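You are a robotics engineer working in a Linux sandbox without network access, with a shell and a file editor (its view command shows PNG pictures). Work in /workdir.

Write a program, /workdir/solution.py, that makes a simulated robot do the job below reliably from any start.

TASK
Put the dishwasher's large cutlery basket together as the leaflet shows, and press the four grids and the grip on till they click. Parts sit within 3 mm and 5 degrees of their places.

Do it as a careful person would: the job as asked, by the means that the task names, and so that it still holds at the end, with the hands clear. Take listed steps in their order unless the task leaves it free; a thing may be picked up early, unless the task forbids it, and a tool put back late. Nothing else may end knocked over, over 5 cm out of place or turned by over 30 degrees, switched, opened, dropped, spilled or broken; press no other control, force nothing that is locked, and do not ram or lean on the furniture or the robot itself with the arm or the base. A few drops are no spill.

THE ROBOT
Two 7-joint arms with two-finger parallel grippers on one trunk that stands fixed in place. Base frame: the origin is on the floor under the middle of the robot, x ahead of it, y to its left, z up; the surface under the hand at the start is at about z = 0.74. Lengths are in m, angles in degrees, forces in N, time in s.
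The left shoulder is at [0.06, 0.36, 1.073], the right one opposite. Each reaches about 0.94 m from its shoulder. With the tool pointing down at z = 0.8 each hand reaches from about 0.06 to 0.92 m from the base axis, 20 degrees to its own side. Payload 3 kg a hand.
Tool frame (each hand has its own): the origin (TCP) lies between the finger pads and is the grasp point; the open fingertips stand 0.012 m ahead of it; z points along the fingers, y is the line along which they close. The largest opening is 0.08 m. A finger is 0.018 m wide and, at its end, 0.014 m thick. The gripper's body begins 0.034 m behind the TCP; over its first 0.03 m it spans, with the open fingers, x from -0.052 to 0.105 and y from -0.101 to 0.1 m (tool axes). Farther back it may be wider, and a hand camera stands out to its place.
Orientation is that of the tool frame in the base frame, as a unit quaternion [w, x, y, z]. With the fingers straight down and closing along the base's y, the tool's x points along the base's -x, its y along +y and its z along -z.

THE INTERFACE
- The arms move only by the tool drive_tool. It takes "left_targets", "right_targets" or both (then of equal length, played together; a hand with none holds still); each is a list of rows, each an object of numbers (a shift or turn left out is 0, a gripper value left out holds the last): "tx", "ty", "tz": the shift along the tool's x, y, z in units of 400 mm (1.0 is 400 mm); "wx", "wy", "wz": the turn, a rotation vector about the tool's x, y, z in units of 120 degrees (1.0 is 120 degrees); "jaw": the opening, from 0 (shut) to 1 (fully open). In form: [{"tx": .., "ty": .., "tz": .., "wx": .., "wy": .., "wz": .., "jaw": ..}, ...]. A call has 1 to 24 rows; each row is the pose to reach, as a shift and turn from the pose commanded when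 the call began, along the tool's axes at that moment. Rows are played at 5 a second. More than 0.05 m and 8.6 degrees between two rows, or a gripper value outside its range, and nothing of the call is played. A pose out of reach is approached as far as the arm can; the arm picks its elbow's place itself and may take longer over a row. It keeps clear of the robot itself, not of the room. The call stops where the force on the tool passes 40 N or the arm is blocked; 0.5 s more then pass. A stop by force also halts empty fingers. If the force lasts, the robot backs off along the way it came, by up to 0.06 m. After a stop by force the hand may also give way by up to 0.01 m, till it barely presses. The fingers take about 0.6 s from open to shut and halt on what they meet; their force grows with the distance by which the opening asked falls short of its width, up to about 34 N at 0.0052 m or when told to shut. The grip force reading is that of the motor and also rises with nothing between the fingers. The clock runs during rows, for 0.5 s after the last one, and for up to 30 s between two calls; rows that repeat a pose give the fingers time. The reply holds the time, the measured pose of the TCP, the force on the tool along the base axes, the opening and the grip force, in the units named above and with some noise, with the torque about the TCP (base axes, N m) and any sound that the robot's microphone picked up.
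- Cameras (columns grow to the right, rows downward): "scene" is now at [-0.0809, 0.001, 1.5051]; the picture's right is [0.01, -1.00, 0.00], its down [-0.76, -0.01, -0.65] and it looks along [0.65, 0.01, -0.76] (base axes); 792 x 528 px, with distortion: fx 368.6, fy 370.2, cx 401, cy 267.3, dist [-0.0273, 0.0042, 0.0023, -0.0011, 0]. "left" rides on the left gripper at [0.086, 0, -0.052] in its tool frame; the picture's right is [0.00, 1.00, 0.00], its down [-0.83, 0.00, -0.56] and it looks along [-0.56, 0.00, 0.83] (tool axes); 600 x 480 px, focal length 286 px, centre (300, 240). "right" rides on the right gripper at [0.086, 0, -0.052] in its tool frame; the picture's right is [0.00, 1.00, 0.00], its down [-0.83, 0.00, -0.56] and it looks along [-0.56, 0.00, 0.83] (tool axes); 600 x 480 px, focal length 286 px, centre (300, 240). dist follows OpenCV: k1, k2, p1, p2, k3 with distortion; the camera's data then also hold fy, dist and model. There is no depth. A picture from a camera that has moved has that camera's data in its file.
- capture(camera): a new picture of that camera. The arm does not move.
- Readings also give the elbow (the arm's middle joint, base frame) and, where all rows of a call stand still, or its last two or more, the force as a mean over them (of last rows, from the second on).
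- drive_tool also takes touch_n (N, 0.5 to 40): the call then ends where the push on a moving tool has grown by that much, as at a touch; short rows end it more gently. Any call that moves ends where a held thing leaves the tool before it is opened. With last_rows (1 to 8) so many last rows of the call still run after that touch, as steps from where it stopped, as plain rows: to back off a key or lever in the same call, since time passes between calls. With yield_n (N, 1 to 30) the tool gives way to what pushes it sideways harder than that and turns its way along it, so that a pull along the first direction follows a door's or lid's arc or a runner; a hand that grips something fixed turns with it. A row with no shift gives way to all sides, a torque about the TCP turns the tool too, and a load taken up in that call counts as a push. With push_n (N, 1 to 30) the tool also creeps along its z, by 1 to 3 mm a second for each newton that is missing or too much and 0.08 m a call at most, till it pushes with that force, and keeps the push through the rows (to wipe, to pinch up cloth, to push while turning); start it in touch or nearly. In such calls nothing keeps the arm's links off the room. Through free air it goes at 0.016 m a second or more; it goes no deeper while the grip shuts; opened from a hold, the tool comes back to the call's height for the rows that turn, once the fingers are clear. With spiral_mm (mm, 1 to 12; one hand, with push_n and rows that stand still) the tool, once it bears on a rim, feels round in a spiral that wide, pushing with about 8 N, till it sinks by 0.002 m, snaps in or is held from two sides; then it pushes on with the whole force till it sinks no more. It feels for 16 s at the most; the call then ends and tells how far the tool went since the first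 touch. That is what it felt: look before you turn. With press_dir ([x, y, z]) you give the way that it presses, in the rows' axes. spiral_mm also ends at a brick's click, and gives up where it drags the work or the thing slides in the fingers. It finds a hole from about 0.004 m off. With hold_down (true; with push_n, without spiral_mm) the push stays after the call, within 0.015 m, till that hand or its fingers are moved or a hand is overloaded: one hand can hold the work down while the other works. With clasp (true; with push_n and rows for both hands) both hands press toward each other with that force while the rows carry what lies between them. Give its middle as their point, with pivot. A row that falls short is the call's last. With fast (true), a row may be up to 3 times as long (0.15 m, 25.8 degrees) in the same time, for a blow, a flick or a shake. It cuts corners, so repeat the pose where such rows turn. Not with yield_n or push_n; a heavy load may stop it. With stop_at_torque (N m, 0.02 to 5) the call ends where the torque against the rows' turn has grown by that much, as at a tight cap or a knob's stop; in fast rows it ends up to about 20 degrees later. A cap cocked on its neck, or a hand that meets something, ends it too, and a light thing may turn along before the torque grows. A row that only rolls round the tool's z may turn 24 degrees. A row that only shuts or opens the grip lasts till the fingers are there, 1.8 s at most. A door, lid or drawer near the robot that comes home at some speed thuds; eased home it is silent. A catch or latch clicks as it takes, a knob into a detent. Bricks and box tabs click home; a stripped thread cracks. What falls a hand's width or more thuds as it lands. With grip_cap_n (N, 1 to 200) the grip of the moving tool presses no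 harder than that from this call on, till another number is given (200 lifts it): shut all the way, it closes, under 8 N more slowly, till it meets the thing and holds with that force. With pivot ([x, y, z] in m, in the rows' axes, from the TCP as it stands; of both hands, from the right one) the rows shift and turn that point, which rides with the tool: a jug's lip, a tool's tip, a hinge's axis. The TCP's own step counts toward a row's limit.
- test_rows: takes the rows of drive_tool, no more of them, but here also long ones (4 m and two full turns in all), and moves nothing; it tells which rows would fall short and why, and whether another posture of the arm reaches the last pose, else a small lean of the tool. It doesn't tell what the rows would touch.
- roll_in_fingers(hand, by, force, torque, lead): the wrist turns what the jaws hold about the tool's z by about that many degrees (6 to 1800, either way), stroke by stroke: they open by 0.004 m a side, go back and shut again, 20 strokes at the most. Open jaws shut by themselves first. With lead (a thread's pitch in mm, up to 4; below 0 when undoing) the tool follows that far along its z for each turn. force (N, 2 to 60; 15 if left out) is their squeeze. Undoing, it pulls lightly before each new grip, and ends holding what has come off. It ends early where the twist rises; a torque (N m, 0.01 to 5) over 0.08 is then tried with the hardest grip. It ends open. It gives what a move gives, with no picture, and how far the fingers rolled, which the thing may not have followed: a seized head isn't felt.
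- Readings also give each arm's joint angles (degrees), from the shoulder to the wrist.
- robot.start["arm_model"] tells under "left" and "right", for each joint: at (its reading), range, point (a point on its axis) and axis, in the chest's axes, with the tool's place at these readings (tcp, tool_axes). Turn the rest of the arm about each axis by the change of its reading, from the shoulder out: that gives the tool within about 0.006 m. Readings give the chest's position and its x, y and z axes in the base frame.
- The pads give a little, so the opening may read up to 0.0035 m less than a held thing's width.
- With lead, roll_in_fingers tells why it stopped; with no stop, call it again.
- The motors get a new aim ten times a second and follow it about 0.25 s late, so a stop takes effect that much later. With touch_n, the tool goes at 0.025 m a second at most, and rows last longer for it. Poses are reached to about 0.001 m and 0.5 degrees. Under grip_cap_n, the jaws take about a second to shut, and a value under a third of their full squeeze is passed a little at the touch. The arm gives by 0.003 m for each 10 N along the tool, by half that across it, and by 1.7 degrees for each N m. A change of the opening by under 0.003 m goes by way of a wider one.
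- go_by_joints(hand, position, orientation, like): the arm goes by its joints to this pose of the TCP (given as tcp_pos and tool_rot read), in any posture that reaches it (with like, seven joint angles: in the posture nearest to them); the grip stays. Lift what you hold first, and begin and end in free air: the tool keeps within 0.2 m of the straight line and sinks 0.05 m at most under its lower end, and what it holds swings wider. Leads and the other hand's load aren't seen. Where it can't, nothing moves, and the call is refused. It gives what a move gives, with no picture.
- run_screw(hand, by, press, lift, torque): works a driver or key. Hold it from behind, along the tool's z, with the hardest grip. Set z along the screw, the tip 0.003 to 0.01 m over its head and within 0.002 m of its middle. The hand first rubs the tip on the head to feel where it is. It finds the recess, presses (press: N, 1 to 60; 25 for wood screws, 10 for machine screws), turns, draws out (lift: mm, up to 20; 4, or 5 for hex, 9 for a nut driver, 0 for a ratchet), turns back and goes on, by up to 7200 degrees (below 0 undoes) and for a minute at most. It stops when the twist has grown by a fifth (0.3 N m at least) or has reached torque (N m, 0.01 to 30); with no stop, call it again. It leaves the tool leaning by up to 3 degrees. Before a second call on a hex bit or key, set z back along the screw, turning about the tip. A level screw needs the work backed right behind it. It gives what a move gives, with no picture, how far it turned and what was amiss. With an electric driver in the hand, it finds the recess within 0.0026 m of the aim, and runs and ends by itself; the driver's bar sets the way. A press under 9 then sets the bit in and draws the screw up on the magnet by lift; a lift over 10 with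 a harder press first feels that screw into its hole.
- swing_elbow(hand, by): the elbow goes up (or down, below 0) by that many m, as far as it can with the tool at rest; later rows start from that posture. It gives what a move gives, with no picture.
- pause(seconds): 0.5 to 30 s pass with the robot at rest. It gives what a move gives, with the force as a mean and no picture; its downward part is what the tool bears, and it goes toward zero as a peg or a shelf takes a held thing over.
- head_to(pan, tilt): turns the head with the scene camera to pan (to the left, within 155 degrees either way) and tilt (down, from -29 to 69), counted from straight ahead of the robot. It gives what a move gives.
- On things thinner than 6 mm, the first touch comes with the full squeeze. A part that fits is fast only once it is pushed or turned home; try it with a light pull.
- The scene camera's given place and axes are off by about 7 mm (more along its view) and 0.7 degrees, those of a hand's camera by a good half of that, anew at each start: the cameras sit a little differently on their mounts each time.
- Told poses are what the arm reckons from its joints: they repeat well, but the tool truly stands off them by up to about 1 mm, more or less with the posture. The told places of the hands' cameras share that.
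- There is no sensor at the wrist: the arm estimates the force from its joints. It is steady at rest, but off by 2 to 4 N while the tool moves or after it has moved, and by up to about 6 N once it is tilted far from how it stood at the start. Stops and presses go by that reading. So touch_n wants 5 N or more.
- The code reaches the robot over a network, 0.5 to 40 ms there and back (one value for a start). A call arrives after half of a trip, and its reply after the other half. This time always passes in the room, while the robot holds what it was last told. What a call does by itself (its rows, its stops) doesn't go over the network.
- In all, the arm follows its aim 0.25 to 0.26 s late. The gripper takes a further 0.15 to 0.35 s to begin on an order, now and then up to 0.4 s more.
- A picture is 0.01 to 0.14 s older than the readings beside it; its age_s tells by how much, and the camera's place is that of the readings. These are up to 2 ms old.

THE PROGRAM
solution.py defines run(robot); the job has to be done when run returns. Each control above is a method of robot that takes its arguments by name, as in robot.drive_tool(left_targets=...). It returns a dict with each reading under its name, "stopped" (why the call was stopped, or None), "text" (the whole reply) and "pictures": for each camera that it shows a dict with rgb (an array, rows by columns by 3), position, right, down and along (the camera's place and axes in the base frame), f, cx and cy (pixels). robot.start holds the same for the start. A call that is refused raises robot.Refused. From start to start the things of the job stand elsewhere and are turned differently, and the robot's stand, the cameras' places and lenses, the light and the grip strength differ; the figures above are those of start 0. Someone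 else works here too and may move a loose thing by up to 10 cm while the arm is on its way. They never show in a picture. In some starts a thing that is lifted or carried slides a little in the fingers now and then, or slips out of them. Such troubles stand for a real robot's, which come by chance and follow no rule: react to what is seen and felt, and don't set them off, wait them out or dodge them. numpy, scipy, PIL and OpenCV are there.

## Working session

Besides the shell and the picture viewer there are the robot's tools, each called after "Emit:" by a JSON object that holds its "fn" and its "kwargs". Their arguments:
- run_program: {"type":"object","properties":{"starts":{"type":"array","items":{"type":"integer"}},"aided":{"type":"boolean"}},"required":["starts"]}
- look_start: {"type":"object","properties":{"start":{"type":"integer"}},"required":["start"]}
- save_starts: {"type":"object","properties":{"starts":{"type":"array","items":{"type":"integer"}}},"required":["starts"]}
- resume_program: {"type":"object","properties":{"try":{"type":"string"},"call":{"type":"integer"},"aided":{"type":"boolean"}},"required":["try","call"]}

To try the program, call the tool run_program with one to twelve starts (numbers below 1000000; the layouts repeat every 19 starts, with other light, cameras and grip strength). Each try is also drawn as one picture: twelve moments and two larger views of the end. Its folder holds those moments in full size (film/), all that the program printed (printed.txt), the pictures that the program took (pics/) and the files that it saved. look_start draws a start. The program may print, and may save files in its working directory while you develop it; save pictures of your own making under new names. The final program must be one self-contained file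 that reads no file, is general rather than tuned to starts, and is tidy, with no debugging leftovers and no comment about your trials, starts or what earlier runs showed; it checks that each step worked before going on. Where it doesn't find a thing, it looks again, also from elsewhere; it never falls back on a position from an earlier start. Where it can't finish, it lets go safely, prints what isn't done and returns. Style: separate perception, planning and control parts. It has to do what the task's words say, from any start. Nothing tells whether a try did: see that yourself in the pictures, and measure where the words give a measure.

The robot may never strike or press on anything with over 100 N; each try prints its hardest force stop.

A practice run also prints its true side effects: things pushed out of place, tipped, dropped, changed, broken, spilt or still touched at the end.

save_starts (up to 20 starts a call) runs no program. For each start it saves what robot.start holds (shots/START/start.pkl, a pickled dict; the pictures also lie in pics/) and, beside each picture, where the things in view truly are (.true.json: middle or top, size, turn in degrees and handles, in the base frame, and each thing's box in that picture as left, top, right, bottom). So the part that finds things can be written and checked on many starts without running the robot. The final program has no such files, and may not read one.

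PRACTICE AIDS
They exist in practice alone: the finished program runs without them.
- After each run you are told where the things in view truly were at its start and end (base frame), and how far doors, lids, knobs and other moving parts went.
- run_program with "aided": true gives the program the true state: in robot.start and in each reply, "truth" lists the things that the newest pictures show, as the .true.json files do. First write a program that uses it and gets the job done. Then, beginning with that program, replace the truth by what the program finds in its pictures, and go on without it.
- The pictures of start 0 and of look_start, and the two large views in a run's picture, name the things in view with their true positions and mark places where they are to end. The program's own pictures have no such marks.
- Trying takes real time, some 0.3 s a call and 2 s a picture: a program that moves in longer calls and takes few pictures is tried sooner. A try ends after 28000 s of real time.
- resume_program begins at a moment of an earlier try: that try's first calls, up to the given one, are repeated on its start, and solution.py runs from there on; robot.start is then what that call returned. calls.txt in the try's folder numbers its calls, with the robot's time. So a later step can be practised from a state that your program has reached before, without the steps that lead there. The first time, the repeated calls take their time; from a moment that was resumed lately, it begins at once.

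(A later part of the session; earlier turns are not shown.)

```bash
cd /workdir; cp dev/solution_032.py solution.py; cat dev/p0_head.py dev/p3_scene.py
```

```text
"""Put the dishwasher's large cutlery basket together as its leaflet shows.

The handle wall goes in first, then the four dividers, the four grids and the grip. Things are found by fitting
models of their edges to the pictures of the hand cameras. Each part is measured again in the fingers, together with
the basket, and lowered into its seat by touch. A plate is then checked by sight, a grid or the grip by its click.

The file holds, in this order: geometry, the parts' models, perception, planning, control, and the job itself.
"""

import functools
import itertools

import cv2
import numpy as np
from scipy.ndimage import maximum_filter
from scipy.spatial import cKDTree
from scipy.spatial.transform import Rotation

MM = 0.001
DEG = np.pi / 180


# ======================================================================================
# Geometry: poses are 4 x 4 matrices, lengths in m, angles in degrees unless told otherwise
# ======================================================================================

def shift(x=0.0, y=0.0, z=0.0):
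    pose = np.eye(4)
    pose[:3, 3] = x, y, z
    return pose


def turn(axis, degrees):
    pose = np.eye(4)
    pose[:3, :3] = Rotation.from_euler(axis, degrees, degrees=True).as_matrix()
    return pose


def inverse(pose):
    return np.linalg.inv(pose)


def apply(pose, points):
    return np.asarray(points) @ pose[:3, :3].T + pose[:3, 3]


def from_vector(vector):
    """The pose for a shift and a rotation vector (radians)."""
    pose = shift(*vector[:3])
    pose[:3, :3] = Rotation.from_rotvec(vector[3:]).as_matrix()
    return pose


def to_vector(pose):
    return np.r_[pose[:3, 3], Rotation.from_matrix(pose[:3, :3]).as_rotvec()]


def apart(a, b):
    """Distance and angle between two poses."""
    vector = to_vector(inverse(a) @ b)
    return np.linalg.norm(vector[:3]), np.linalg.norm(vector[3:]) / DEG


def raised(pose, height):
    return shift(z=height) @ pose


def yaw_of(pose):
    return np.arctan2(pose[1, 0], pose[0, 0]) / DEG


def lean_of(pose):
    return np.arccos(np.clip(pose[2, 2], -1, 1)) / DEG


def spread(mm, degrees):
    """Standard deviations of a pose, along and about its own axes."""
    return np.r_[np.broadcast_to(mm, 3) * MM, np.broadcast_to(degrees, 3) * DEG]



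# --------------------------------------------------------------------------------------
# The scene: what is known about the things on the table, and how pictures change it
# --------------------------------------------------------------------------------------

CELLS = np.array([(x, y) for x in np.arange(0.35, 1.0, 0.1) for y in np.arange(-0.7, 0.75, 0.1)])
STANDING = spread((4, 4, 1), (0.2, 0.2, 3))
MOUNTING = spread(4, 0.6)
OWN_ARM = spread(0.5, 0.07)
OTHER_ARM = spread(1.5, 0.25)


class Thing:
    def __init__(self, kind, pose, tried=()):
        self.kind, self.pose = kind, pose
        self.tried = list(tried)        # the hands and grasps that have been tried on it

    def body(self, sigma=None):
        return Body(self.kind.shape, Estimate(self.pose, sigma))

    @property
    def middle(self):
        return apply(self.pose, self.kind.middle)

    @property
    def fallen(self):
        return not self.kind.clicks and self.kind is not LEAFLET and lean_of(self.pose) > 8

    def distance(self, point):
        return self.kind.hull.distance(apply(inverse(self.pose), [point]))[0]

    def overlaps(self, other):
        """Is it so near to another thing that it must be a mere likeness of that?"""
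        alike = self.kind.shape.tone == other.kind.shape.tone or other.kind is LEAFLET
        margin = 0.008 if self.kind is other.kind is GRID else 0.025 if alike else 0.002
        return min(self.distance(other.middle), other.distance(self.middle)) < margin


def both_ways(pose):
    return [pose, pose @ turn("z", 180)]


def least_turned(poses, reference):
    return min(poses, key=lambda pose: apart(pose, reference)[1])


def levelled(pose):
    return shift(pose[0, 3], pose[1, 3], TABLE) @ turn("z", yaw_of(pose))


def looseness(thing):
    """How far a thing may differ from the way in which it was taken to rest."""
    if thing.kind is BASKET:
        return spread((5, 5, 3), (0.5, 0.5, 3))
    if thing.fallen:
        return spread(5, 6)
    return spread((5, 5, 3), 6 if thing.kind.clicks else (1.5, 1.5, 3))


def depths(picture):
    """The heights above their true ones at which things may seem to stand in a picture."""
    return np.arange(-9, 10, 3) * MM if picture.mount.error is None else (0,)


class Scene:
    def __init__(self):
        self.basket = self.leaflet = None
        self.loose = []         # parts that are still to be fitted
        self.fitted = []        # (kind, seat) of those in the basket
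        self.dropped = set()    # the kinds of part that may lie about anyhow
        self.posts = np.zeros((1, 3))       # points on the posts from which plates have been taken

    def known(self, kind):
        return [part for part in self.loose if part.kind is kind]

    def missing(self, kind):
        """How many parts of a kind are neither fitted nor known to be loose."""
        return [each for each, _ in STEPS[len(self.fitted):]].count(kind) - len(self.known(kind))

    def goals(self, seat):
        return both_ways(self.basket.pose @ seat)

    def contents(self):
        return [Thing(kind, self.basket.pose @ seat) for kind, seat in self.fitted] if self.basket else []

    def things(self, *without):
        everything = [self.basket, self.leaflet, *self.loose, *self.contents()]
        return [thing for thing in everything if thing is not None and thing not in without]

    def screens(self, *without):
        """Bodies that only hide what is behind them."""
        return [thing.body() for thing in self.things(*without)]

    def hulls(self, target=None):
        """Plain bodies for the large things that block the view, but for one that holds the target."""
        return [Body(thing.kind.hull, Estimate(thing.pose)) for thing in (self.leaflet, self.basket)
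                if thing and (target is None or thing.distance(target) > 0)]

    def cloud(self, *without):
        """Points all over the things, for the hands to keep away from."""
        return np.concatenate([apply(thing.pose, thing.kind.skin) for thing in self.things(*without)] + [self.posts])

    def take_away(self, part):
        self.loose.remove(part)
        if part.kind in POSTS and not part.fallen:
            self.posts = np.r_[self.posts, apply(part.pose, POSTS[part.kind].skin(6 * MM))]

    def take_stock(self, picture, kind):
        """Note the missing parts of a kind that a picture shows."""
        self.loose += self.detect(picture, kind)[:self.missing(kind)]

    def detect(self, picture, kind):
        """Things of a kind that a picture seems to show and that aren't known yet, the likeliest first."""
        known, screens = self.things(), self.screens()
        starts = [pose for pose in self._candidates(picture, kind) if not any(map(Thing(kind, pose).overlaps, known))]
        starts = [pose for start in distinct(starts, 4 * MM, 4)
                  for pose in likely_poses(picture, kind, start, screens, 7.5 * MM, 4, heights=depths(picture))[:1]]
        bodies = [fitted_from([picture], kind, start, looseness(Thing(kind, start)), screens) for start in starts]
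        bodies.sort(key=lambda body: -body.merit)
        found = []
        for body in bodies:
            thing = Thing(kind, body.pose)
            if (body.support > kind.sure and body.count > kind.least and body.merit > 0.3 * bodies[0].merit
                    and not any(map(thing.overlaps, known + found))):
                found.append(thing)
        return found

    def _candidates(self, picture, kind):
        """Rough poses at which a picture may show a kind of thing: as it is laid out, or also as it may land."""
        hulls, floor, dropped = self.hulls(), TRAY_FLOOR / 2, kind in self.dropped
        half_turn, whole_turn = np.arange(0, 180, 5), np.arange(0, 360, 6)
        if kind is LEAFLET:
            cells = [cell for cell in CELLS if cell[0] > 0.7 and abs(cell[1]) < 0.4]
            rest = shift(z=TABLE + floor) @ LEAFLET_LEAN
            return search(picture, kind, rest, cells, np.arange(-114, -65, 3), 0.05, 6, hulls, "white")
        if kind.clicks:
            heights = [floor] + dropped * ([0.09, 0.122] if kind is GRIP else [0.09])   # on the basket, on its handle
            return [pose for height in heights
                    for pose in search(picture, kind, kind.resting(height=height), orange_spots(picture, height + 0.01),
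                                       half_turn, 0.025, 10, hulls, "orange")]
        distances = np.linalg.norm(np.c_[CELLS, np.full(len(CELLS), TABLE)] - picture.pose[:3, 3], axis=1)
        cells = CELLS[distances < (0.55 if dropped else 0.8)]
        ways = [(kind.resting(height=floor), half_turn, 10 if kind is DIVIDER else 3)]
        ways += [(kind.resting(attitude, floor), whole_turn, 3) for attitude in FALLEN if dropped]
        return [pose for rest, yaws, count in ways for tone in (kind.hull.tone, "busy")
                for pose in search(picture, kind, rest, busy_cells(picture, cells, apply(rest, kind.middle)[2], hulls),
                                   yaws, 0.05, count, hulls, tone)]

    def confirm(self, part, pictures):
        """Measure a loose part in close pictures, or in the first alone if they disagree. Tells whether it is there."""
        for count in range(len(pictures), 0, -1):
            body = track(pictures[:count], part.kind, part.pose, looseness(part), self.screens(part))
            if body.weakest > 0.5 * part.kind.sure and body.support > part.kind.sure and body.count > 60:
                part.pose = body.pose
                return True
        return False

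    def measure_basket(self, picture, hidden_by=(), anywhere=False):
        """The basket's pose in one picture, near where it was or also anywhere; None if it isn't seen.

        One that has been moved is taken to have kept the order of its ends.
        """
        def fitted_near(pose):
            self.basket = Thing(BASKET, least_turned(both_ways(pose), last.pose) if last else pose)
            others = [*self.screens(self.basket), *hidden_by]
            return track([picture], BASKET, self.basket.pose, looseness(self.basket), others, heights=depths(picture))

        last = self.basket
        bodies = [fitted_near(last.pose)] if last else []
        if anywhere and not any(body.support > 0.7 for body in bodies):
            self.basket = None
            roughs = [levelled(pose) for pose in self._candidates(picture, BASKET)
                      if not last or apart(pose, last.pose)[0] < 0.2]
            to_beat = 1.2 * bodies[0].merit if last else 0
            bodies += [body for body in map(fitted_near, distinct(roughs, 0.015, 6))
                       if body.support > 0.55 and body.count > BASKET.least and body.merit >= to_beat]
        body = max(bodies, key=lambda each: each.merit, default=None)
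        if body is None or body.support < 0.5 or body.count < 100:
            self.basket = last
            return None
        self.basket = Thing(BASKET, levelled(body.pose))
        return body.pose

    def measure_leaflet(self, pictures):
        """Place the leaflet, which the hands must not brush, as well as these pictures allow."""
        sigma = spread((8, 8, 3), (0.5, 0.5, 3))
        starts = [self.leaflet] if self.leaflet else self.detect(pictures[0], LEAFLET)[:1]
        for start in starts:
            body = track(pictures, LEAFLET, start.pose, sigma, self.screens(self.leaflet))
            self.leaflet = Thing(LEAFLET, body.pose if body.support > 0.4 else start.pose)

    def calibrate(self, mount, pictures):
        """Find how a hand's camera truly sits, from its pictures of the basket. Tells whether they agree."""
        seen = [self.measure_basket(picture, anywhere=picture is pictures[0]) for picture in pictures]
        usable = [(picture, pose) for picture, pose in zip(pictures, seen) if pose is not None]
        if len(usable) < 3:
            return False
        for picture, pose in usable:
            picture.shift_view(pose, self.basket.pose)
            picture.sway.sigma = OWN_ARM
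        basket, mount.sigma = self.basket.body(spread((10, 10, 0.5), (0.05, 0.05, 5))), MOUNTING
        fit([picture for picture, _ in usable], [basket, *self.screens(self.basket)], (2, 2, 2, 1.5))
        sways = [np.abs(to_vector(picture.sway.pose)) for picture, _ in usable]
        mount.sigma = None
        for picture in pictures:
            picture.sway = Estimate(np.eye(4))
        if basket.weakest < 0.45 or np.any(sways > 4 * OWN_ARM):
            mount.pose, mount.error = mount.prior, None
            return False
        self.basket.pose = levelled(basket.pose)
        return True

    def _align(self, pictures, hidden_by):
        """Fit the basket to the working hand's picture (the first) and to the other's, whose arm errs otherwise."""
        seen = [self.measure_basket(picture, hidden_by, picture is pictures[-1]) for picture in reversed(pictures)]
        if all(pose is None for pose in seen):
            return None
        if len(seen) == 2 and seen[0] is not None:
            if np.any(np.greater(apart(seen[0], self.basket.pose), (0.007, 2.5))):
                return None
            pictures[1].shift_view(seen[0], self.basket.pose)
        basket = self.basket.body(STANDING)
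        for picture in pictures[1:]:
            picture.sway.sigma = OTHER_ARM
        fit(pictures, [basket, *self.screens(self.basket), *hidden_by])
        for picture in pictures:
            picture.sway.sigma = None
        self.basket.pose = levelled(basket.pose)
        return basket

    def gauge(self, pictures, part, tool):
        """Measure a held part and the basket together, as the working arm sees them.

        Returns the basket's pose; None if it isn't where it was, or the part isn't seen.
        """
        def tracked(swing):
            start = tool @ turn("y", swing) @ inverse(tool) @ part.pose
            return track(pictures, part.kind, start, in_fingers(tool, start), self.screens(), tool @ turn("x", 90))

        basket = self._align(pictures, [part.body()])
        if basket is None:
            return None
        held = tracked(0)
        if held.support < 0.6 and not part.kind.clicks:     # a plate may have swung far round between the pads
            held = max(held, tracked(35), tracked(-35), key=lambda body: body.merit)
        held.estimate.prior = squeezed(tool, held.pose)
        for picture in pictures[1:]:
            picture.sway.sigma = OTHER_ARM
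        fit(pictures, [basket, held, *self.screens(self.basket)], (3, 2, 2, 1.5))
        if min(basket.support, held.support) < 0.4 or min(basket.count, held.count) < 50:
            return None
        part.pose, self.basket.pose = held.pose, levelled(basket.pose)
        return basket.pose

    def offset_from_seat(self, pictures, kind, seat):
        """How a part sits, counted from its seat; None if it isn't seen there."""
        basket = self._align(pictures, [Thing(kind, self.basket.pose @ seat).body()])
        if basket is None:
            return None
        bodies = [fitted_from(pictures, kind, raised(basket.pose @ seat, height), spread((1, 1, 2), 1), self.screens())
                  for height in (0, 0.005, 0.01, 0.016, 0.022, 0.03, 0.04)]
        part = max(bodies, key=lambda body: body.support * (1.1 if body is bodies[0] else 1.0))
        if part.support < 0.4 or part.count < 25:
            return None
        return inverse(basket.pose @ seat) @ part.pose


def pinched_axis(tool, pose):
    """Which of a part's axes the fingers close along."""
    return np.argmax(np.abs(pose[:3, :3].T @ tool[:3, 1]))


def in_fingers(tool, pose):
    """How far a held part may differ from its last known pose: it shifts and turns between the pads."""
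    pinched = np.arange(3) == pinched_axis(tool, pose)
    return spread(np.where(pinched, 1, 3), np.where(pinched, 3, 1))


def squeezed(tool, pose):
    """The nearest pose that the fingers allow a part: square to the pads and midway between them."""
    local = inverse(tool) @ pose
    normal = local[:3, pinched_axis(tool, pose)]
    square = from_vector(np.r_[0, 0, 0, np.cross(normal, (0, np.sign(normal[1]), 0))]) @ local
    square[1, 3] = 0
    return tool @ square
```

```bash
cd /workdir; cat dev/p6_job.py
```

```text
# ======================================================================================
# The job
# ======================================================================================

# Places on the table to look at when searching, with the yaw to look from
SURVEY = [(0.66, 0.0, 20), (0.64, 0.1, -10), (0.66, -0.38, 0), (0.66, 0.4, 0),
          (0.5, -0.2, 40), (0.5, 0.2, -40), (0.8, -0.3, -20), (0.8, 0.35, 20),
          (0.5, -0.5, -30), (0.5, 0.5, 30), (0.75, -0.02, 35), (0.75, 0.05, -35), (0.85, -0.47, 0), (0.85, 0.5, 0)]
NUDGES = np.array([(0, 0), (0, 0), (2.5, 0), (-2.5, 0), (0, 2), (0, -2)]) * MM      # for a part that won't go in
TRIES = 12


class Job:
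    def __init__(self, robot):
        self.robot = robot
        self.hands = {side: Hand(robot, side) for side in SIDES}
        self.scene = Scene()
        self.searched = []      # the places looked at since the last part was fitted
        self.astray = None      # a part that has got lost, where it last was

    def run(self):
        try:
            self.persist(self.get_ready)
            for kind, seat in STEPS:
                self.persist(self.fit_part, kind, seat)
            print("The basket is put together.")
        except (Trouble, self.robot.Refused) as trouble:
            missing = [kind.name for kind, _ in STEPS[len(self.scene.fitted):]]
            print(f"Not fitted: {', '.join(missing)} ({trouble}).")
        self.clear_away()

    def persist(self, step, *arguments):
        for left in reversed(range(TRIES)):
            try:
                return step(*arguments)
            except Trouble as trouble:
                if not left or isinstance(trouble, Stuck):
                    raise
                if isinstance(trouble, Lost):
                    self.astray = trouble.part
                print(f"Trying again: {trouble}.")

    # ---------------------------------------------------------------- moving

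    def other(self, hand):
        return self.hands[opposite(hand.side)]

    def gets_through(self, hand, poses):
        balls = self.other(hand).balls()
        enough = min(ARM_GAP, arm_gap(hand.side, [hand.pose], balls) - 0.01)
        return arm_gap(hand.side, poses, balls) > enough and hand.can_follow(poses)

    def find_way(self, hand, goal, tries=7):
        ways = routes(hand.side, hand.pose, goal, self.scene.cloud(), hand.gap, hand.hang)
        return next((poses for poses in itertools.islice(ways, tries) if self.gets_through(hand, poses)), None)

    def park(self, hand):
        rest = rest_pose(hand.side)
        if apart(hand.pose, rest)[0] > 0.02:
            way = self.find_way(hand, rest)
            hand.drive(way or between(hand.side, hand.pose, raised(hand.pose, max(1.1 - hand.pose[2, 3], 0.01))))
        if apart(hand.pose, rest)[0] > 0.02 and not hand.unwind(rest):
            raise Trouble(f"the {hand.side} arm can't get back to rest")
        if hand.twisted and not hand.unwind(rest):
            ahead = rest @ shift(x=-0.2)        # with the upper arm upright, the shoulder can turn round on the spot
            hand.move(ahead)
            hand.unwind(ahead)
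            hand.move(rest)

    def make_room(self, hand, goal):
        """Send the other hand away if it stands in the straight way to a goal."""
        if not self.gets_through(hand, between(hand.side, hand.pose, goal)):
            self.park(self.other(hand))

    def reach(self, hand, goal, gap=None):
        """Take a hand over the things to a pose; the other one makes room if it is empty. Tells whether it went."""
        other = self.other(hand)
        poses = self.find_way(hand, goal, 7 if other.load else 2)
        if not poses and not other.load:
            self.park(other)
            poses = self.find_way(hand, goal)
        if not poses and hand.twisted:
            self.park(hand)
            poses = self.find_way(hand, goal)
        if poses:
            hand.follow(poses, gap)
        return bool(poses)

    def travel(self, hand, goal, gap=None):
        if not self.reach(hand, goal, gap):
            self.park(hand)
            if not self.reach(hand, goal, gap):
                raise Trouble(f"the {hand.side} hand finds no way")

    def clear_away(self):
        for hand in self.hands.values():
            try:
                if hand.load:
                    self.set_aside(hand)
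                self.park(hand)
            except Trouble as trouble:
                print(f"The {hand.side} hand isn't cleared away: {trouble}.")

    # ---------------------------------------------------------------- looking

    def picture(self, hand):
        return hand.picture(self.other(hand))

    def look(self, hand, target, distance, yaws, pitch, balls=None):
        """A picture of a point from near the wished view; None if the hand can't get to any."""
        if balls is None and self.other(hand).load:
            balls = self.other(hand).balls()
        for view in itertools.islice(viewpoints(hand.side, target, distance, yaws, pitch, self.scene, balls), 6):
            there = np.all(np.less(apart(view, hand.pose), (0.015, 4))) and hand.gap > WIDE - 0.005
            if there or self.reach(hand, view, WIDE):
                return self.picture(hand)
        return None

    def look_around(self, hand, target):
        """Pictures of a point from afar and from three sides, in which it shows at different places."""
        ahead, outward = bearing(hand.side, target), 0.12 * SIDES[hand.side]
        views = [(0.4, ahead, 10, outward), (0.27, ahead - 70, 0, 0.08), (0.27, ahead, 30, 0),
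                 (0.27, ahead + 70, 0, -0.08)]
        for distance, yaw, pitch, aside in views:
            yield self.look(hand, target + apply(turn("z", yaw), [0, aside, 0]), distance, [yaw], pitch)

    def survey(self, near):
        """Pictures of the table by the free hands, one after another, beginning near a point."""
        spots = sorted(SURVEY, key=lambda spot: np.linalg.norm(np.subtract(spot[:2], near[:2])))
        for x, y, yaw in sorted(spots, key=self.searched.count):
            self.searched.append((x, y, yaw))
            hand, place = self.hands["left" if y > 0 else "right"], np.array([x, y, TABLE + 0.03])
            picture = self.look(self.other(hand) if hand.load else hand, place, 0.46, [yaw], 10)
            if picture:
                yield picture

    def find_basket(self):
        """Search for the basket. Returns the picture that shows it."""
        for picture in self.survey(self.scene.basket.middle if self.scene.basket else SURVEY[0]):
            if self.scene.measure_basket(picture, anywhere=True) is not None:
                return picture
        raise Trouble("the basket isn't to be seen")

    def get_ready(self):
        """Find the basket and the leaflet, and learn from the basket how each hand's camera sits."""
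        for hand in self.hands.values():
            self.park(hand)
        self.scene.leaflet = self.scene.basket = None
        from_head = Picture(self.robot.capture(camera="scene")["pictures"]["scene"], Estimate(np.eye(4)))
        self.scene.measure_leaflet([from_head])
        overviews = [self.find_basket()]
        for hand in (self.hands["right"], self.hands["left"]):
            pictures = [picture for picture in self.look_around(hand, self.scene.basket.middle) if picture]
            if not self.scene.calibrate(hand.mount, pictures):
                raise Trouble(f"the {hand.side} camera's views of the basket don't agree")
            overviews.append(pictures[0])
        self.scene.measure_leaflet(overviews)

    def find(self, kind):
        """The loose parts of a kind. Where none is known they are searched for, in the end also as fallen ones."""
        scene = self.scene
        for _ in range(2):
            pictures = () if scene.known(kind) else self.survey((0.66, -0.3 if kind.clicks else 0.4))
            for count, picture in enumerate(pictures):
                scene.take_stock(picture, kind)
                if not scene.missing(kind) or (scene.known(kind) and count):
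                    break
            if scene.known(kind):
                return scene.known(kind)
            scene.dropped.add(kind)
        raise Stuck(f"no {kind.name} is to be seen")

    def trace(self, part):
        """Look from several sides at the place where a part has got lost."""
        self.scene.dropped.add(part.kind)
        place = np.r_[part.middle[:2], TABLE + 0.02]
        hand = self.hands["left" if place[1] > 0 else "right"]
        for yaw in bearing(hand.side, place) + np.array([0, 70, -70]):
            picture = self.look(hand, place, 0.36, [yaw], 0) if self.scene.missing(part.kind) else None
            if picture:
                self.scene.measure_basket(picture)
                self.scene.take_stock(picture, part.kind)

    def check(self, part, pictures):
        """Measure a loose part afresh. If it has gone, it is forgotten, and searched for in the newest picture."""
        if not self.scene.confirm(part, pictures):
            self.scene.loose.remove(part)
            self.scene.take_stock(pictures[0], part.kind)
            raise Trouble(f"a {part.kind.name} isn't where it was")

    def inspect(self, hand, part, yaws):
        """Check a loose part from near by. Returns the pictures taken."""
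        picture = self.look(hand, part.middle, 0.26, yaws, 5)
        if picture:
            self.check(part, [picture])
        return [picture] if picture else []

    def watch(self, hand, goal, kind, attempt=0):
        """Pictures of the work at a seat: the working hand's own, and the other hand's, from anew at each attempt."""
        balls = hand.balls(raised(goal @ hand.hold, kind.depth), goal @ hand.hold)
        angle = (60, 40, 75)[attempt % 3] if kind is DIVIDER else (50, 70, 30)[attempt % 3]
        yaws = yaw_of(goal) + np.array([angle, 180 - angle, -angle, angle - 180])
        aside = self.look(self.other(hand), raised(goal, kind.depth + 0.02)[:3, 3], 0.34, yaws, 25, balls)
        return [picture for picture in (self.picture(hand), aside) if picture]

    # ---------------------------------------------------------------- fetching

    def fetch(self, kind, seat):
        """Pick up a part for a seat: one that has landed on the basket, else the handiest. Returns the hand."""
        parts, goals = self.find(kind), self.scene.goals(seat)
        effort, part = min(((plan_transfer(part, goals, self.scene.cloud(part))[0], part) for part in parts),
                           key=lambda option: (option[1].middle[2] < TABLE + 0.08, option[0]))
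        cloud = self.scene.cloud(part)
        stops = plan_relay(part, goals, cloud) if kind.clicks and effort > 45 else None
        if stops:
            return self.pick(self.put_down(self.pick(part, stops), stops), goals)
        if effort < np.inf or not (kind.clicks or part.fallen):
            return self.pick(part, goals)
        effort, giver, pose = plan_handover(part, goals, cloud) if part.fallen else (np.inf, None, None)
        if effort < np.inf:
            part.pose = pose
            return self.pick(part, meeting_poses(giver), [giver], face_grasps)
        self.drag(part)
        raise Trouble(f"the {kind.name} had to be dragged into the open")

    def pick(self, part, goals, sides=SIDES, grasps=top_grasps):
        """Look at a part from aside and from above, take it and lift it. Returns the hand."""
        def plan(sides):
            _, side, grasp = plan_transfer(part, goals, self.scene.cloud(part), sides, grasps)
            if grasp is None:
                self.scene.loose.remove(part)
                raise Trouble(f"no grasp takes the {part.kind.name} to its place")
            return self.hands[side], grasp

        hand, grasp = plan(sides)
        yaw = heading(hand.side, part.pose @ grasp.approach)[0]
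        aside = self.inspect(hand, part, [yaw - 50, yaw + 50])
        hand, grasp = plan([hand.side])
        part.tried.append((hand.side, grasp))
        self.travel(hand, raised(part.pose @ grasp.approach, LOOK_HEIGHT), WIDE)
        self.check(part, [self.picture(hand), *aside])
        goal = part.pose @ grasp.approach
        self.make_room(hand, goal)
        hand.move(raised(goal, 0.045), grasp.opening)
        if hand.lower(goal, 0.04, 0, 0.005) > grasp.leeway or not hand.take(part, grasp):
            hand.rise(LOOK_HEIGHT)
            raise Trouble(f"the fingers didn't get hold of the {part.kind.name}")
        self.scene.take_away(part)
        hand.rise(0.04)
        return hand

    def drag(self, part):
        """Put the shut fingers on a part and slide it away from what it lies next to."""
        plan = plan_drag(part, self.scene.cloud(part))
        if plan is None:
            self.scene.loose.remove(part)
            raise Trouble(f"the {part.kind.name} can't be got at")
        hand, start, end = self.hands[plan[0]], *plan[1:]
        self.travel(hand, raised(start, LOOK_HEIGHT), 0)
        self.make_room(hand, end)
        pressed = hand.lower(start, 0.03, -0.016, 0.003, force=6) - 1.5 * MM
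        hand.drive(between(hand.side, raised(start, pressed), raised(end, pressed), 0.01))
        part.pose = shift(*(hand.pose - start)[:2, 3]) @ part.pose
        hand.rise(LOOK_HEIGHT)
        self.inspect(hand, part, [bearing(hand.side, part.middle)])

    def hand_over(self, giver, seat):
        """Pass a plate that is held by its face to the other hand, which takes it by its top. Returns that hand."""
        taker, kind, cloud = self.other(giver), giver.load, self.scene.cloud()
        self.park(taker)
        meeting = plan_setting(giver.side, kind, giver.hold, meeting_poses(giver.side), cloud)[1]
        self.travel(giver, meeting @ giver.hold)
        part = giver.part
        grasp = plan_transfer(part, self.scene.goals(seat), cloud, [taker.side])[2]
        if grasp is None:
            raise Stuck(f"the {taker.side} hand can't take the {kind.name} on to its seat")
        goal = part.pose @ grasp.hold
        near, far = goal @ shift(z=-0.04), goal @ shift(z=-0.12)
        self.travel(taker, far, grasp.opening + 0.01)
        taker.move(near)
        if not (taker.drive(between(taker.side, near, goal, 0.005), touch_n=8) and taker.take(part, grasp)):
            taker.move(far)
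            raise Trouble(f"the {taker.side} hand didn't get hold of the {kind.name}")
        giver.release()
        giver.move(giver.pose @ shift(z=-0.1))
        return taker

    def put_down(self, hand, places):
        """Set the held part on the table, at the handiest of some poses."""
        goal = plan_setting(hand.side, hand.load, hand.hold, places, self.scene.cloud())[1] @ hand.hold
        self.travel(hand, raised(goal, 0.03))
        hand.lower(goal, 0.02, -0.012, 0.003, force=6)
        part = hand.part
        hand.release()
        self.scene.loose.append(part)
        hand.rise(LOOK_HEIGHT)
        return part

    def set_aside(self, hand):
        attitudes = [turn("x", 90), turn("x", -90)] if hand.holds_by_face else [np.eye(4)]
        self.put_down(hand, [place @ turn("z", yaw) @ hand.load.resting(attitude) for attitude in attitudes
                             for place in free_places(self.scene.cloud()) for yaw in range(0, 360, 90)])

    # ---------------------------------------------------------------- fitting

    def fit_part(self, kind, seat):
        if self.astray:
            part, self.astray = self.astray, None
            self.trace(part)
        hand = next((hand for hand in self.hands.values() if hand.load), None) or self.fetch(kind, seat)
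        if hand.holds_by_face:
            hand = self.hand_over(hand, seat)
        try:
            goal = self.insert(hand, seat)
        except Lost as loss:        # unless it had clicked by then, or is a plate that may have dropped into its seat
            goal = least_turned(self.scene.goals(seat), loss.part.pose)
            if not (hand.clicked if kind.clicks else np.linalg.norm((goal - loss.part.pose)[:2, 3]) < 0.02):
                raise
        hand.release()
        self.persist(hand.move, raised(hand.pose, 0.06))
        if not kind.clicks and not self.persist(self.see_home, hand, kind, seat, goal):
            raise Lost(f"the {kind.name} isn't in its seat", Thing(kind, goal))
        self.scene.fitted.append((kind, seat))
        self.searched.clear()

    def line_up(self, hand, seat, attempt):
        """Hold the part over its seat and measure both. Returns the part's goal and the height of its release."""
        kind, low = hand.load, attempt > 0
        for failures in range(4):
            effort, goal, release = plan_setting(hand.side, kind, hand.hold, self.scene.goals(seat), self.scene.cloud())
            if effort == np.inf:
                if kind.clicks:
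                    self.set_aside(hand)
                raise Trouble(f"the {hand.side} hand can't take the {kind.name} to its seat")
            height = kind.depth + 0.015 if low else CRUISE - goal[2, 3]
            if low:
                hand.move(raised(goal @ hand.hold, height))
            else:
                self.travel(hand, raised(goal @ hand.hold, height))
            pictures, part = self.watch(hand, goal, kind, attempt + failures // 2), hand.part
            basket = self.scene.gauge(pictures, part, hand.pose)
            if basket is None:
                low = False
                self.find_basket()
                continue
            hand.hold = inverse(part.pose) @ hand.pose
            goal = least_turned(both_ways(basket @ seat), goal)
            if np.all(np.less(apart(raised(goal, height), part.pose), (0.006, 3))):
                return goal, release
        raise Trouble(f"the {kind.name} can't be lined up with its seat")

    def insert(self, hand, seat):
        """Bring the held part into its seat. Returns the seat's pose."""
        kind = hand.load
        for attempt, nudge in enumerate(NUDGES * (0.6 if kind.clicks else 1.0)):
            goal, release = self.line_up(hand, seat, attempt)
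            tool, above = goal @ shift(*nudge) @ hand.hold, kind.depth + 0.008
            self.make_room(hand, raised(tool, release))
            if (hand.lower(tool, hand.height_over(tool), above, 0.005) < above + 0.003
                    and (kind is not WALL or self.start_wall(hand, tool, goal)) and self.enter(hand, tool, release)):
                return goal
            hand.rise(max(above + 0.007 - hand.height_over(tool), 0.01))
        raise Trouble(f"the {kind.name} doesn't go in")

    def start_wall(self, hand, tool, goal):
        """Set the wall just into its grooves. Tells whether both ends went in.

        That has to be seen: an end that catches on the rim swings the wall in the fingers before the hand feels it.
        """
        barely = WALL.depth - 0.01
        if hand.lower(tool, hand.height_over(tool), barely, 0.004) > barely + 0.002:
            return False
        part = hand.part
        if self.scene.gauge(self.watch(hand, goal, WALL), part, hand.pose) is not None:
            hand.hold = inverse(part.pose) @ hand.pose
        return lean_of(part.pose) < 1.5

    @staticmethod
    def enter(hand, tool, release):
        """Lower the held part, feeling its way. Tells whether it got to its seat, and clicked if it should."""
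        kind = hand.load
        height = hand.lower(tool, hand.height_over(tool), release or -0.004, 0.002 if kind.clicks else 0.005)
        if kind.clicks and not hand.clicked and height < 4 * MM:
            hand.lower(tool, height, height - 0.009, 0.002, force=20)
        return hand.clicked if kind.clicks else height < release + 2.5 * MM

    def see_home(self, hand, kind, seat, goal):
        """Does a plate that has been let go sit in its seat? One that stands proud is pushed down."""
        top = raised(goal @ hand.hold, kind.hull.bounds[1, 2] - kind.tips)
        for attempt in range(3):
            offset = self.scene.offset_from_seat(self.watch(hand, goal, kind, attempt), kind, seat)
            if offset is not None and np.all(np.less(apart(np.eye(4), offset), (2.5 * MM, 3))):
                return True
            self.travel(hand, raised(top, LOOK_HEIGHT), 0)
            height = hand.lower(top, LOOK_HEIGHT, -0.006, 0.004, force=10)
            hand.move(raised(top, LOOK_HEIGHT))
            if abs(height) < 2 * MM and (offset is None or np.all(np.less(apart(np.eye(4), offset), (4 * MM, 4)))):
                return True
        if offset is not None:
            self.scene.loose.append(Thing(kind, self.scene.basket.pose @ seat @ offset))
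        return False


def run(robot):
    Job(robot).run()
```

```bash
cd /workdir; cat dev/p2_vision.py
```

```text
# ======================================================================================
# Perception: fitting the models' edges to pictures
# ======================================================================================

TONES = {"orange": (1, -0.5, -0.5), "dark": (0, -0.3, -0.7), "white": (0.6, 0.4, 0)}
CONTRAST = {"orange": 35.0, "dark": 18.0, "white": 30.0, "busy": 13.0, None: 25.0}
PATCH = 20      # pixels; over so small a patch a part stands out from its background in one way


class Estimate:
    """A pose that a fit may adjust, held by a prior."""

    def __init__(self, pose, sigma=None):
        self.pose = self.prior = pose
        self.sigma = sigma
        self.error = sigma      # standard deviations after a fit


class Body:
    """A shape that rides on an estimate. If that has no sigma, it only hides what lies behind it."""

    def __init__(self, shape, estimate):
        self.shape, self.estimate = shape, estimate
        self.support = 0.0      # share of its visible edge points that the pictures bear out
        self.weakest = 0.0      # that share in the picture that agrees least
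        self.count = 0          # their number

    @property
    def pose(self):
        return self.estimate.pose

    @property
    def merit(self):
        return self.support * self.count


class Picture:
    """A camera picture with its told pose, the camera's mounting error and the arm's own."""

    def __init__(self, data, mount, blinds=()):
        self.rgb = data["rgb"]
        self.focal = np.array([data["f"], data.get("fy", data["f"])])
        self.centre = np.array([data["cx"], data["cy"]]) - 0.5
        self.dist = np.asarray(data.get("dist", np.zeros(5)), float)
        self.told = shift(*data["position"])
        axes = np.c_[data["right"], data["down"], data["along"]]
        self.told[:3, :3] = Rotation.from_matrix(axes).as_matrix()
        self.mount = mount
        self.sway = Estimate(np.eye(4))
        self.blinds = list(blinds)
        self._layers = {}

    @property
    def pose(self):
        return self.told @ self.sway.pose @ self.mount.pose

    def shift_view(self, seen, true):
        """Set the arm's error so that a thing that was seen at one pose shows at another."""
        self.sway.pose = inverse(self.told) @ true @ inverse(seen) @ self.told @ self.sway.pose

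    def project(self, points):
        """Pixels of points in the base frame, and whether they lie in the picture."""
        local = apply(inverse(self.pose), points)
        depth = np.maximum(local[:, 2:], 1e-4)
        flat = local[:, :2] / depth
        if self.dist.any():
            k1, k2, p1, p2, _ = self.dist
            x, y = flat.T
            r2 = np.minimum(x * x + y * y, 3.0)
            gain = 1 + k1 * r2 + k2 * r2 * r2
            flat = np.c_[x * gain + 2 * p1 * x * y + p2 * (r2 + 2 * x * x),
                         y * gain + p1 * (r2 + 2 * y * y) + 2 * p2 * x * y]
        pixels = flat * self.focal + self.centre
        limit = np.array(self.rgb.shape[1::-1]) - 5
        return pixels, (local[:, 2] > 0.01) & np.all((pixels > 4) & (pixels < limit), axis=1)

    def layer(self, tone, blur=0.6):
        """The picture as one channel in which things of that tone are bright; for no tone, in colour."""
        if (tone, blur) not in self._layers:
            mixed = self._busyness() if tone == "busy" else self.rgb.astype(np.float32)
            mixed = mixed @ np.float32(TONES[tone]) if tone in TONES else mixed
            self._layers[tone, blur] = cv2.GaussianBlur(mixed, (0, 0), blur)
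        return self._layers[tone, blur]

    def _busyness(self):
        """From 0 on plain surfaces to 40 on lattices."""
        shade = np.log(self.layer("white") + 20)
        ripple = np.abs(shade - cv2.GaussianBlur(shade, (0, 0), 1.5))
        ripple = cv2.morphologyEx(ripple, cv2.MORPH_CLOSE, np.ones((5, 5)))
        return np.minimum(500 * cv2.morphologyEx(ripple, cv2.MORPH_OPEN, np.ones((7, 7))), 40)


def sample(image, pixels, method=cv2.INTER_CUBIC):
    """Values of an image at an array of sub-pixel places."""
    pixels = pixels.astype(np.float32)
    return cv2.remap(image, pixels[..., 0], pixels[..., 1], method, borderMode=cv2.BORDER_REPLICATE)


def contrasts(picture, tone, pixels, normals, width):
    """The steps in tone or colour across edge points, inward, levelling off at 1."""
    layer, across = picture.layer(tone, max(0.6, round(1.2 * width) / 2 * (width > 1))), normals * max(width, 1.0)
    steps = sample(layer, pixels - across, cv2.INTER_LINEAR) - sample(layer, pixels + across, cv2.INTER_LINEAR)
    steps = steps.reshape(*pixels.shape[:2], -1) / CONTRAST[tone]
    return steps / np.sqrt(1 + np.einsum("snc,snc->sn", steps, steps))[..., None]


def ray_hits(body, eye, points):
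    """For the rays from the eye through the points: is the body met before them, and behind them?"""
    back = inverse(body.pose)
    origin = apply(back, eye).astype(np.float32)
    rays = (apply(back, points) - origin).astype(np.float32)
    slopes = 1 / np.where(np.abs(rays) < 1e-9, np.float32(1e-9), rays)

    def spans(boxes, slopes):
        enter, leave = 0, np.inf
        for axis in range(3):
            low = slopes[:, axis, None] * (boxes[:, 0, axis] - origin[axis])
            high = slopes[:, axis, None] * (boxes[:, 1, axis] - origin[axis])
            enter, leave = np.maximum(enter, np.minimum(low, high)), np.minimum(leave, np.maximum(low, high))
        return enter, enter < leave

    before, behind = np.zeros((2, len(points)), bool)
    near = np.flatnonzero(spans(body.shape.bounds[None].astype(np.float32), slopes)[1])
    enter, hit = spans(body.shape.boxes.astype(np.float32), slopes[near])
    before[near] = np.any(hit & (enter < 1), axis=1)
    behind[near] = np.any(hit & (enter >= 1), axis=1)
    return before, behind


class Outline:
    """The edge points of a body that a picture can show."""

    def __init__(self, picture, body, others):
        self.picture, self.body = picture, body
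        shape, eye = body.shape, picture.pose[:3, 3]
        sight = apply(inverse(body.pose), eye) - shape.points
        sight /= np.linalg.norm(sight, axis=1, keepdims=True)
        facing = np.einsum("nkj,nj->nk", shape.faces, sight)
        rim = facing.min(axis=1) <= 0
        pixels, inside = picture.project(apply(body.pose, shape.points))
        lengthwise = np.abs(np.sum(shape.tangents * sight, axis=1)) > 0.97
        index = np.flatnonzero(inside & (facing.max(axis=1) > 0) & ~lengthwise & (rim | shape.creases))
        probes = apply(body.pose, shape.points[index] + 0.1 * MM * shape.faces[index].sum(axis=1))
        hidden, backed = ray_hits(body, eye, probes)
        for other in itertools.chain(others, picture.blinds):
            if other is not body:
                before, behind = ray_hits(other, eye, probes)
                hidden |= before
                backed |= behind & (other.shape.tone == shape.tone)
        keep = ~hidden & (shape.creases[index] | ~backed)
        self.index, self.free = index[keep], ((rim[index] & ~backed) | (shape.tone == "orange"))[keep]
        self.locate()
        self.room = self._room()
        sorts = np.c_[self.pixels // PATCH, shape.outward[self.index] * shape.creases[self.index, None], self.free]
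        self.patches = np.unique(sorts, axis=0, return_inverse=True)[1].ravel()

    def locate(self):
        """Project the points, with the normals that lead out of the body in the picture."""
        shape, pose = self.body.shape, self.body.pose
        points = shape.points[self.index]
        self.pixels = self.picture.project(apply(pose, points))[0]
        along = self.picture.project(apply(pose, points + MM * shape.tangents[self.index]))[0] - self.pixels
        out = self.picture.project(apply(pose, points + MM * shape.outward[self.index]))[0] - self.pixels
        normals = np.c_[along[:, 1], -along[:, 0]] / np.linalg.norm(along, axis=1, keepdims=True)
        self.normals = normals * np.where(np.sum(normals * out, axis=1) < 0, -1, 1)[:, None]

    def _room(self):
        """How far one may look from each point without meeting a like edge; 0 where edges merge."""
        room = np.where(self.free, np.inf, 2.0)
        if len(room):
            i, j = cKDTree(self.pixels).query_pairs(12, output_type="ndarray").T
            i, j = np.r_[i, j], np.r_[j, i]
            gap = np.abs(np.sum((self.pixels[j] - self.pixels[i]) * self.normals[i], axis=1))
            alike = np.sum(self.normals[i] * self.normals[j], axis=1)
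            rival = (gap > 0.5) & (alike > 0.9) & self.free[j] & self.free[i]
            np.minimum.at(room, i[rival], np.maximum(0.6 * gap[rival], 2.0))
            merged = (gap > 0.3) & (gap < 2.0) & (np.abs(alike) > 0.97) & (self.free[j] | ~self.free[i])
            room[i[merged]] = 0
            firsts = np.unique(self.pixels.round() @ (1, 4096), return_index=True)[1]
            room[np.setdiff1d(np.arange(len(room)), firsts)] = 0        # a pixel counts only once
        return room

    def _patch_sums(self, values):
        sums = np.zeros((len(values), *values.shape[1:]))
        np.add.at(sums, self.patches, values)
        return sums[self.patches]

    def _hues(self, inner, outer):
        """For each point, the mix of colours in which the body is brighter than what lies next to it there.

        An orange part is told by its colour, except where deep shade or glare has taken that away.
        """
        steps = self._patch_sums(contrasts(self.picture, None, self.pixels[None], self.normals, 1.0)[0])
        hues = 0.7 * steps / (np.linalg.norm(steps, axis=1, keepdims=True) + 0.1)
        if self.body.shape.tone == "orange":
            hues[self._patch_sums((inner - outer) @ TONES["orange"] - 20) > 0] = TONES["orange"]
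        return hues

    def match(self, reach):
        """Look along each normal for the edge. Sets where it was found and how much it counts."""
        self.locate()
        self.found, self.weights = self.pixels, np.zeros(len(self.index))
        if not len(self.index):
            return
        steps = np.arange(-reach - 1.0, reach + 1.01, 0.5)
        places = self.pixels[:, None] + steps[None, :, None] * self.normals[:, None]
        colours = sample(self.picture.layer(None), places)
        profile = np.einsum("nsc,nc->ns", colours, self._hues(colours[:, 0], colours[:, -1]))
        slope = profile[:, :-2] - profile[:, 2:]
        left, middle, right = slope[:, :-2], slope[:, 1:-1], slope[:, 2:]
        peaks = (middle >= left) & (middle > right) & (middle > 0)
        merit = np.where(peaks, middle * np.exp(-0.5 * (steps[2:-2] / (0.7 * reach)) ** 2), 0)
        rows, best = np.arange(len(merit)), merit.argmax(axis=1)
        left, middle, right = left[rows, best], middle[rows, best], right[rows, best]
        fine = 0.25 * (left - right) / np.minimum(left - 2 * middle + right, -1e-6)
        self.found = self.pixels + (steps[2:-2][best] + np.clip(fine, -0.5, 0.5))[:, None] * self.normals
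        usable = (merit[rows, best] > 0) & (self.room >= reach)
        self.weights = np.where(usable, np.clip((middle - 1.0) / 5.0, 0, 1), 0)

    def misses(self):
        """Distances in pixels from the projected edges out to the found ones."""
        points = apply(self.body.pose, self.body.shape.points[self.index])
        return np.sum((self.found - self.picture.project(points)[0]) * self.normals, axis=1)

    def slopes(self):
        """How the projected edges move with the body, the camera's mount and the arm's sway."""
        picture, points = self.picture, self.body.shape.points[self.index]
        to_camera = inverse(picture.pose) @ self.body.estimate.pose
        local = apply(to_camera, points)
        gain = self.normals * picture.focal / local[:, 2:]
        pull = np.c_[gain, -np.sum(gain * local[:, :2], axis=1) / local[:, 2]]
        on_body, on_arm = pull @ to_camera[:3, :3], pull @ picture.mount.pose[:3, :3].T
        return [(self.body.estimate, np.c_[on_body, np.cross(points, on_body)]),
                (picture.mount, -np.c_[pull, np.cross(local, pull)]),
                (picture.sway, -np.c_[on_arm, np.cross(apply(picture.mount.pose, local), on_arm)])]


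EDGE_NOISE = 0.6    # pixels; more than the true scatter, as neighbouring points err alike


def fit(pictures, bodies, reaches=(2, 2, 2, 1.5, 1.5)):
    """Adjust every estimate that has a sigma until the bodies' edges meet those in the pictures."""
    fitted = [body for body in bodies if body.estimate.sigma is not None]
    free = [body.estimate for body in fitted] + [e for picture in pictures for e in (picture.sway, picture.mount)]
    slots = {}
    for estimate in free:
        if estimate.sigma is not None and estimate not in slots:
            slots[estimate] = np.arange(6) + 6 * len(slots)
    size = 6 * len(slots) + len(pictures) * len(fitted)
    swell = np.zeros(size - 6 * len(slots))     # the blur makes bright things look larger
    for stage, reach in enumerate(reaches):
        if stage in (0, len(reaches) - 2):
            outlines = [Outline(picture, body, bodies) for picture in pictures for body in fitted]
        for outline in outlines:
            outline.match(reach)
        for _ in range(3):
            normal, push = np.zeros((size, size)), np.zeros(size)
            for number, outline in enumerate(outlines):
                miss = outline.misses() - swell[number] * outline.free
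                weights = outline.weights / (1 + (miss / (0.25 * reach)) ** 2) ** 2 / EDGE_NOISE ** 2
                parts = [(slots[owner], slope) for owner, slope in outline.slopes() if owner in slots]
                parts.append(([6 * len(slots) + number], outline.free[:, None]))
                columns, slope = np.concatenate([p[0] for p in parts]), np.hstack([p[1] for p in parts])
                normal[np.ix_(columns, columns)] += slope.T @ (slope * weights[:, None])
                push[columns] += slope.T @ (miss * weights)
            sigma = np.concatenate([estimate.sigma for estimate in slots] + [np.full(len(swell), 0.3)])
            strain = np.concatenate([to_vector(inverse(e.prior) @ e.pose) for e in slots] + [swell])
            normal += np.diag(sigma ** -2.0)
            step = np.linalg.solve(normal, push - strain / sigma ** 2)
            for estimate, columns in slots.items():
                estimate.pose = estimate.pose @ from_vector(step[columns])
            swell += step[6 * len(slots):]
    errors = np.sqrt(np.diag(np.linalg.inv(normal)))
    for outline, amount in zip(outlines, swell):
        outline.left_over = outline.misses() - amount * outline.free
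        outline.good = (np.abs(outline.left_over) < 0.6) & (outline.weights > 0.2)
    for body in fitted:
        good = [outline.good[outline.room > 0] for outline in outlines if outline.body is body]
        body.count = int(sum(map(np.sum, good)))
        body.support = body.count / max(sum(map(len, good)), 1)
        body.weakest = min((each.mean() for each in good if len(each) >= 20), default=0.0)
    for estimate, columns in slots.items():
        estimate.error = errors[columns]
    return outlines


# --------------------------------------------------------------------------------------
# Searching: trying a shape at many places and turns on a level
# --------------------------------------------------------------------------------------

def outline_scores(picture, shape, pose, shifts, step, others, tone):
    """How well a shape's edges show at each of some shifts of a pose, in a tone or in any colours."""
    outline = Outline(picture, Body(shape, Estimate(pose)), others)
    chosen = np.flatnonzero((outline.room > 0) & (outline.free | (tone is None)))
    thinning = 1 + len(chosen) // (250 if tone else 800)
    chosen = chosen[np.argsort(outline.patches[chosen], kind="stable")][::thinning]
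    if len(chosen) < 12:
        return np.zeros(len(shifts))
    to_camera = inverse(picture.pose)
    local = np.float32(apply(to_camera @ pose, shape.points[outline.index[chosen]]))
    width = 0.7 * step * picture.focal[0] / np.linalg.norm(local.mean(axis=0))
    local = local + np.float32(shifts @ to_camera[:3, :3].T)[:, None]
    pixels = local[..., :2] / np.maximum(local[..., 2:], 0.01) * np.float32(picture.focal) + np.float32(picture.centre)
    steps = contrasts(picture, tone, pixels, np.float32(outline.normals[chosen]), width)
    if tone is None:
        patches = np.add.reduceat(steps, np.flatnonzero(np.diff(outline.patches[chosen], prepend=-1)), axis=1)
        steps = np.linalg.norm(patches, axis=2, keepdims=True)
    return steps.sum(axis=(1, 2)) / (len(chosen) + 10)


def scan(picture, shape, pose, frame, radius, step, turns, others=(), tone=None, heights=(0,)):
    """Try a pose's shifts along a frame's axes and turns about its z. Returns the peaks of the score, best first."""
    ticks = np.arange(-radius, radius + step / 2, step)
    grid = np.stack(np.meshgrid(ticks, ticks, heights), axis=-1) @ frame[:3, :3].T
    results = []
    for angle in turns:
        turned = frame @ turn("z", angle) @ inverse(frame) @ pose
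        scores = outline_scores(picture, shape, turned, grid.reshape(-1, 3), step, others, tone).reshape(grid.shape[:3])
        peaks = (scores == maximum_filter(scores, 3)) & (scores > 0)
        results += [(scores[peaks][k], shift(*grid[peaks][k]) @ turned) for k in np.argsort(-scores[peaks])[:2]]
    return sorted(results, key=lambda result: -result[0])


def upright_at(pose):
    """The frame in which a thing on the table shifts and turns."""
    return shift(*pose[:3, 3])


def likely_poses(picture, kind, pose, others, radius, angle, frame=None, heights=(0,)):
    """The poses within a radius and an angle of a rough one at which a picture shows the most of a thing."""
    count = int(np.ceil(angle * DEG * np.linalg.norm(np.ptp(kind.hull.bounds, axis=0)) / (5 * MM)))
    peaks = scan(picture, kind.shape, pose, upright_at(pose) if frame is None else frame, radius, 1.25 * MM,
                 np.linspace(-angle, angle, 2 * count + 1), others, "orange" if kind.clicks else None, heights)
    return distinct([found for _, found in peaks[:20]], 3 * MM, 3)


def fitted_from(pictures, kind, pose, sigma, others):
    body = Body(kind.shape, Estimate(pose, sigma))
    fit(pictures, [body, *others], (6, 4, 3, 2, 1.5) if kind.clicks else (2, 2, 2, 1.5, 1.5))
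    return body


def distinct(poses, distance, angle):
    """The poses that differ from those before them."""
    kept = []
    for pose in poses:
        if all(np.any(np.greater(apart(pose, other), (distance, angle))) for other in kept):
            kept.append(pose)
    return kept


def track(pictures, kind, pose, sigma, others, frame=None, heights=(0,)):
    """Fit a thing that is either where it was thought to be, or up to some 2 cm and 20 degrees from there."""
    def best():
        return max(bodies, key=lambda body: body.merit * (1.05 if body is bodies[0] else 1.0))

    starts, bodies = [pose], []
    for radius, angle in ((7.5 * MM, 4), (20 * MM, 8 if kind is BASKET else 20)):
        for picture in pictures:
            starts += likely_poses(picture, kind, pose, others, radius, angle, frame, heights)[:3]
        starts = distinct(starts, MM, 1)
        bodies += [fitted_from(pictures, kind, start, sigma, others) for start in starts[len(bodies):]]
        heights = (best().pose[2, 3] - pose[2, 3],) if len(heights) > 1 else heights
    return best()


def screened(camera, points, hulls):
    """Which points are hidden from a camera's pose behind any of the hulls?"""
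    points = np.atleast_2d(points)
    return np.any([ray_hits(hull, camera[:3, 3], points)[0] for hull in hulls] + [np.zeros(len(points))], axis=0)


def search(picture, kind, rest, centres, yaws, radius, count, hulls, tone):
    """The likeliest poses of a thing that rests like `rest` within a radius of any of the centres."""
    results, chosen = [], []
    thin = np.ptp(kind.hull.bounds, axis=0) < 6 * MM      # seen edge-on, a plate looks like any line
    for x, y in centres:
        sight = apply(shift(x, y) @ rest, kind.middle) - picture.pose[:3, 3]
        sight /= np.linalg.norm(sight)
        turns = [yaw for yaw in yaws if np.all(np.abs(sight @ (turn("z", yaw) @ rest)[:3, :3])[thin] > 0.25)]
        results += scan(picture, kind.hull, shift(x, y) @ rest, shift(x, y), radius, 5 * MM, turns, tone=tone)
    for score, pose in sorted(results, key=lambda result: -result[0]):
        if score < 0.15 or len(chosen) == count:
            break
        if (all(np.linalg.norm((pose - other)[:3, 3]) > 0.02 for other in chosen)
                and not screened(picture.pose, apply(pose, kind.middle), hulls)[0]):
            chosen.append(pose)
    return chosen


def busy_cells(picture, cells, height, hulls):
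    """The cells of the table, 0.1 m wide, over which a lattice shows at a height."""
    ticks = np.linspace(-0.045, 0.045, 7)
    spread_out = np.array([(x, y, height) for x in ticks for y in ticks])
    chosen = []
    for cell in cells:
        points = spread_out + np.r_[cell, 0]
        pixels, inside = picture.project(points)
        busy = sample(picture.layer("busy", 3), pixels[None], cv2.INTER_LINEAR)[0] > 13
        if np.any(busy & inside & ~screened(picture.pose, points, hulls)):
            chosen.append(cell)
    return chosen


def orange_spots(picture, height):
    """Middles of the orange patches in a picture, taken to lie at a height above the table."""
    colours = picture.layer(None, 0.8)
    orange = colours[..., 0] - colours[..., 1] > 0.17 * (colours.sum(axis=-1) + 30)
    mask = cv2.morphologyEx(orange.astype(np.uint8), cv2.MORPH_CLOSE, np.ones((5, 5)))
    _, _, stats, middles = cv2.connectedComponentsWithStats(mask)
    spots = []
    for area, middle in zip(stats[1:, cv2.CC_STAT_AREA], middles[1:]):
        ray = picture.pose[:3, :3] @ np.r_[(middle - picture.centre) / picture.focal, 1]
        depth = (TABLE + height - picture.pose[2, 3]) / min(ray[2], -0.01)
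        if area * (depth / picture.focal[0]) ** 2 > 2e-4 and depth < 1.2:
            spots.append((picture.pose[:3, 3] + depth * ray)[:2])
    return spots
```

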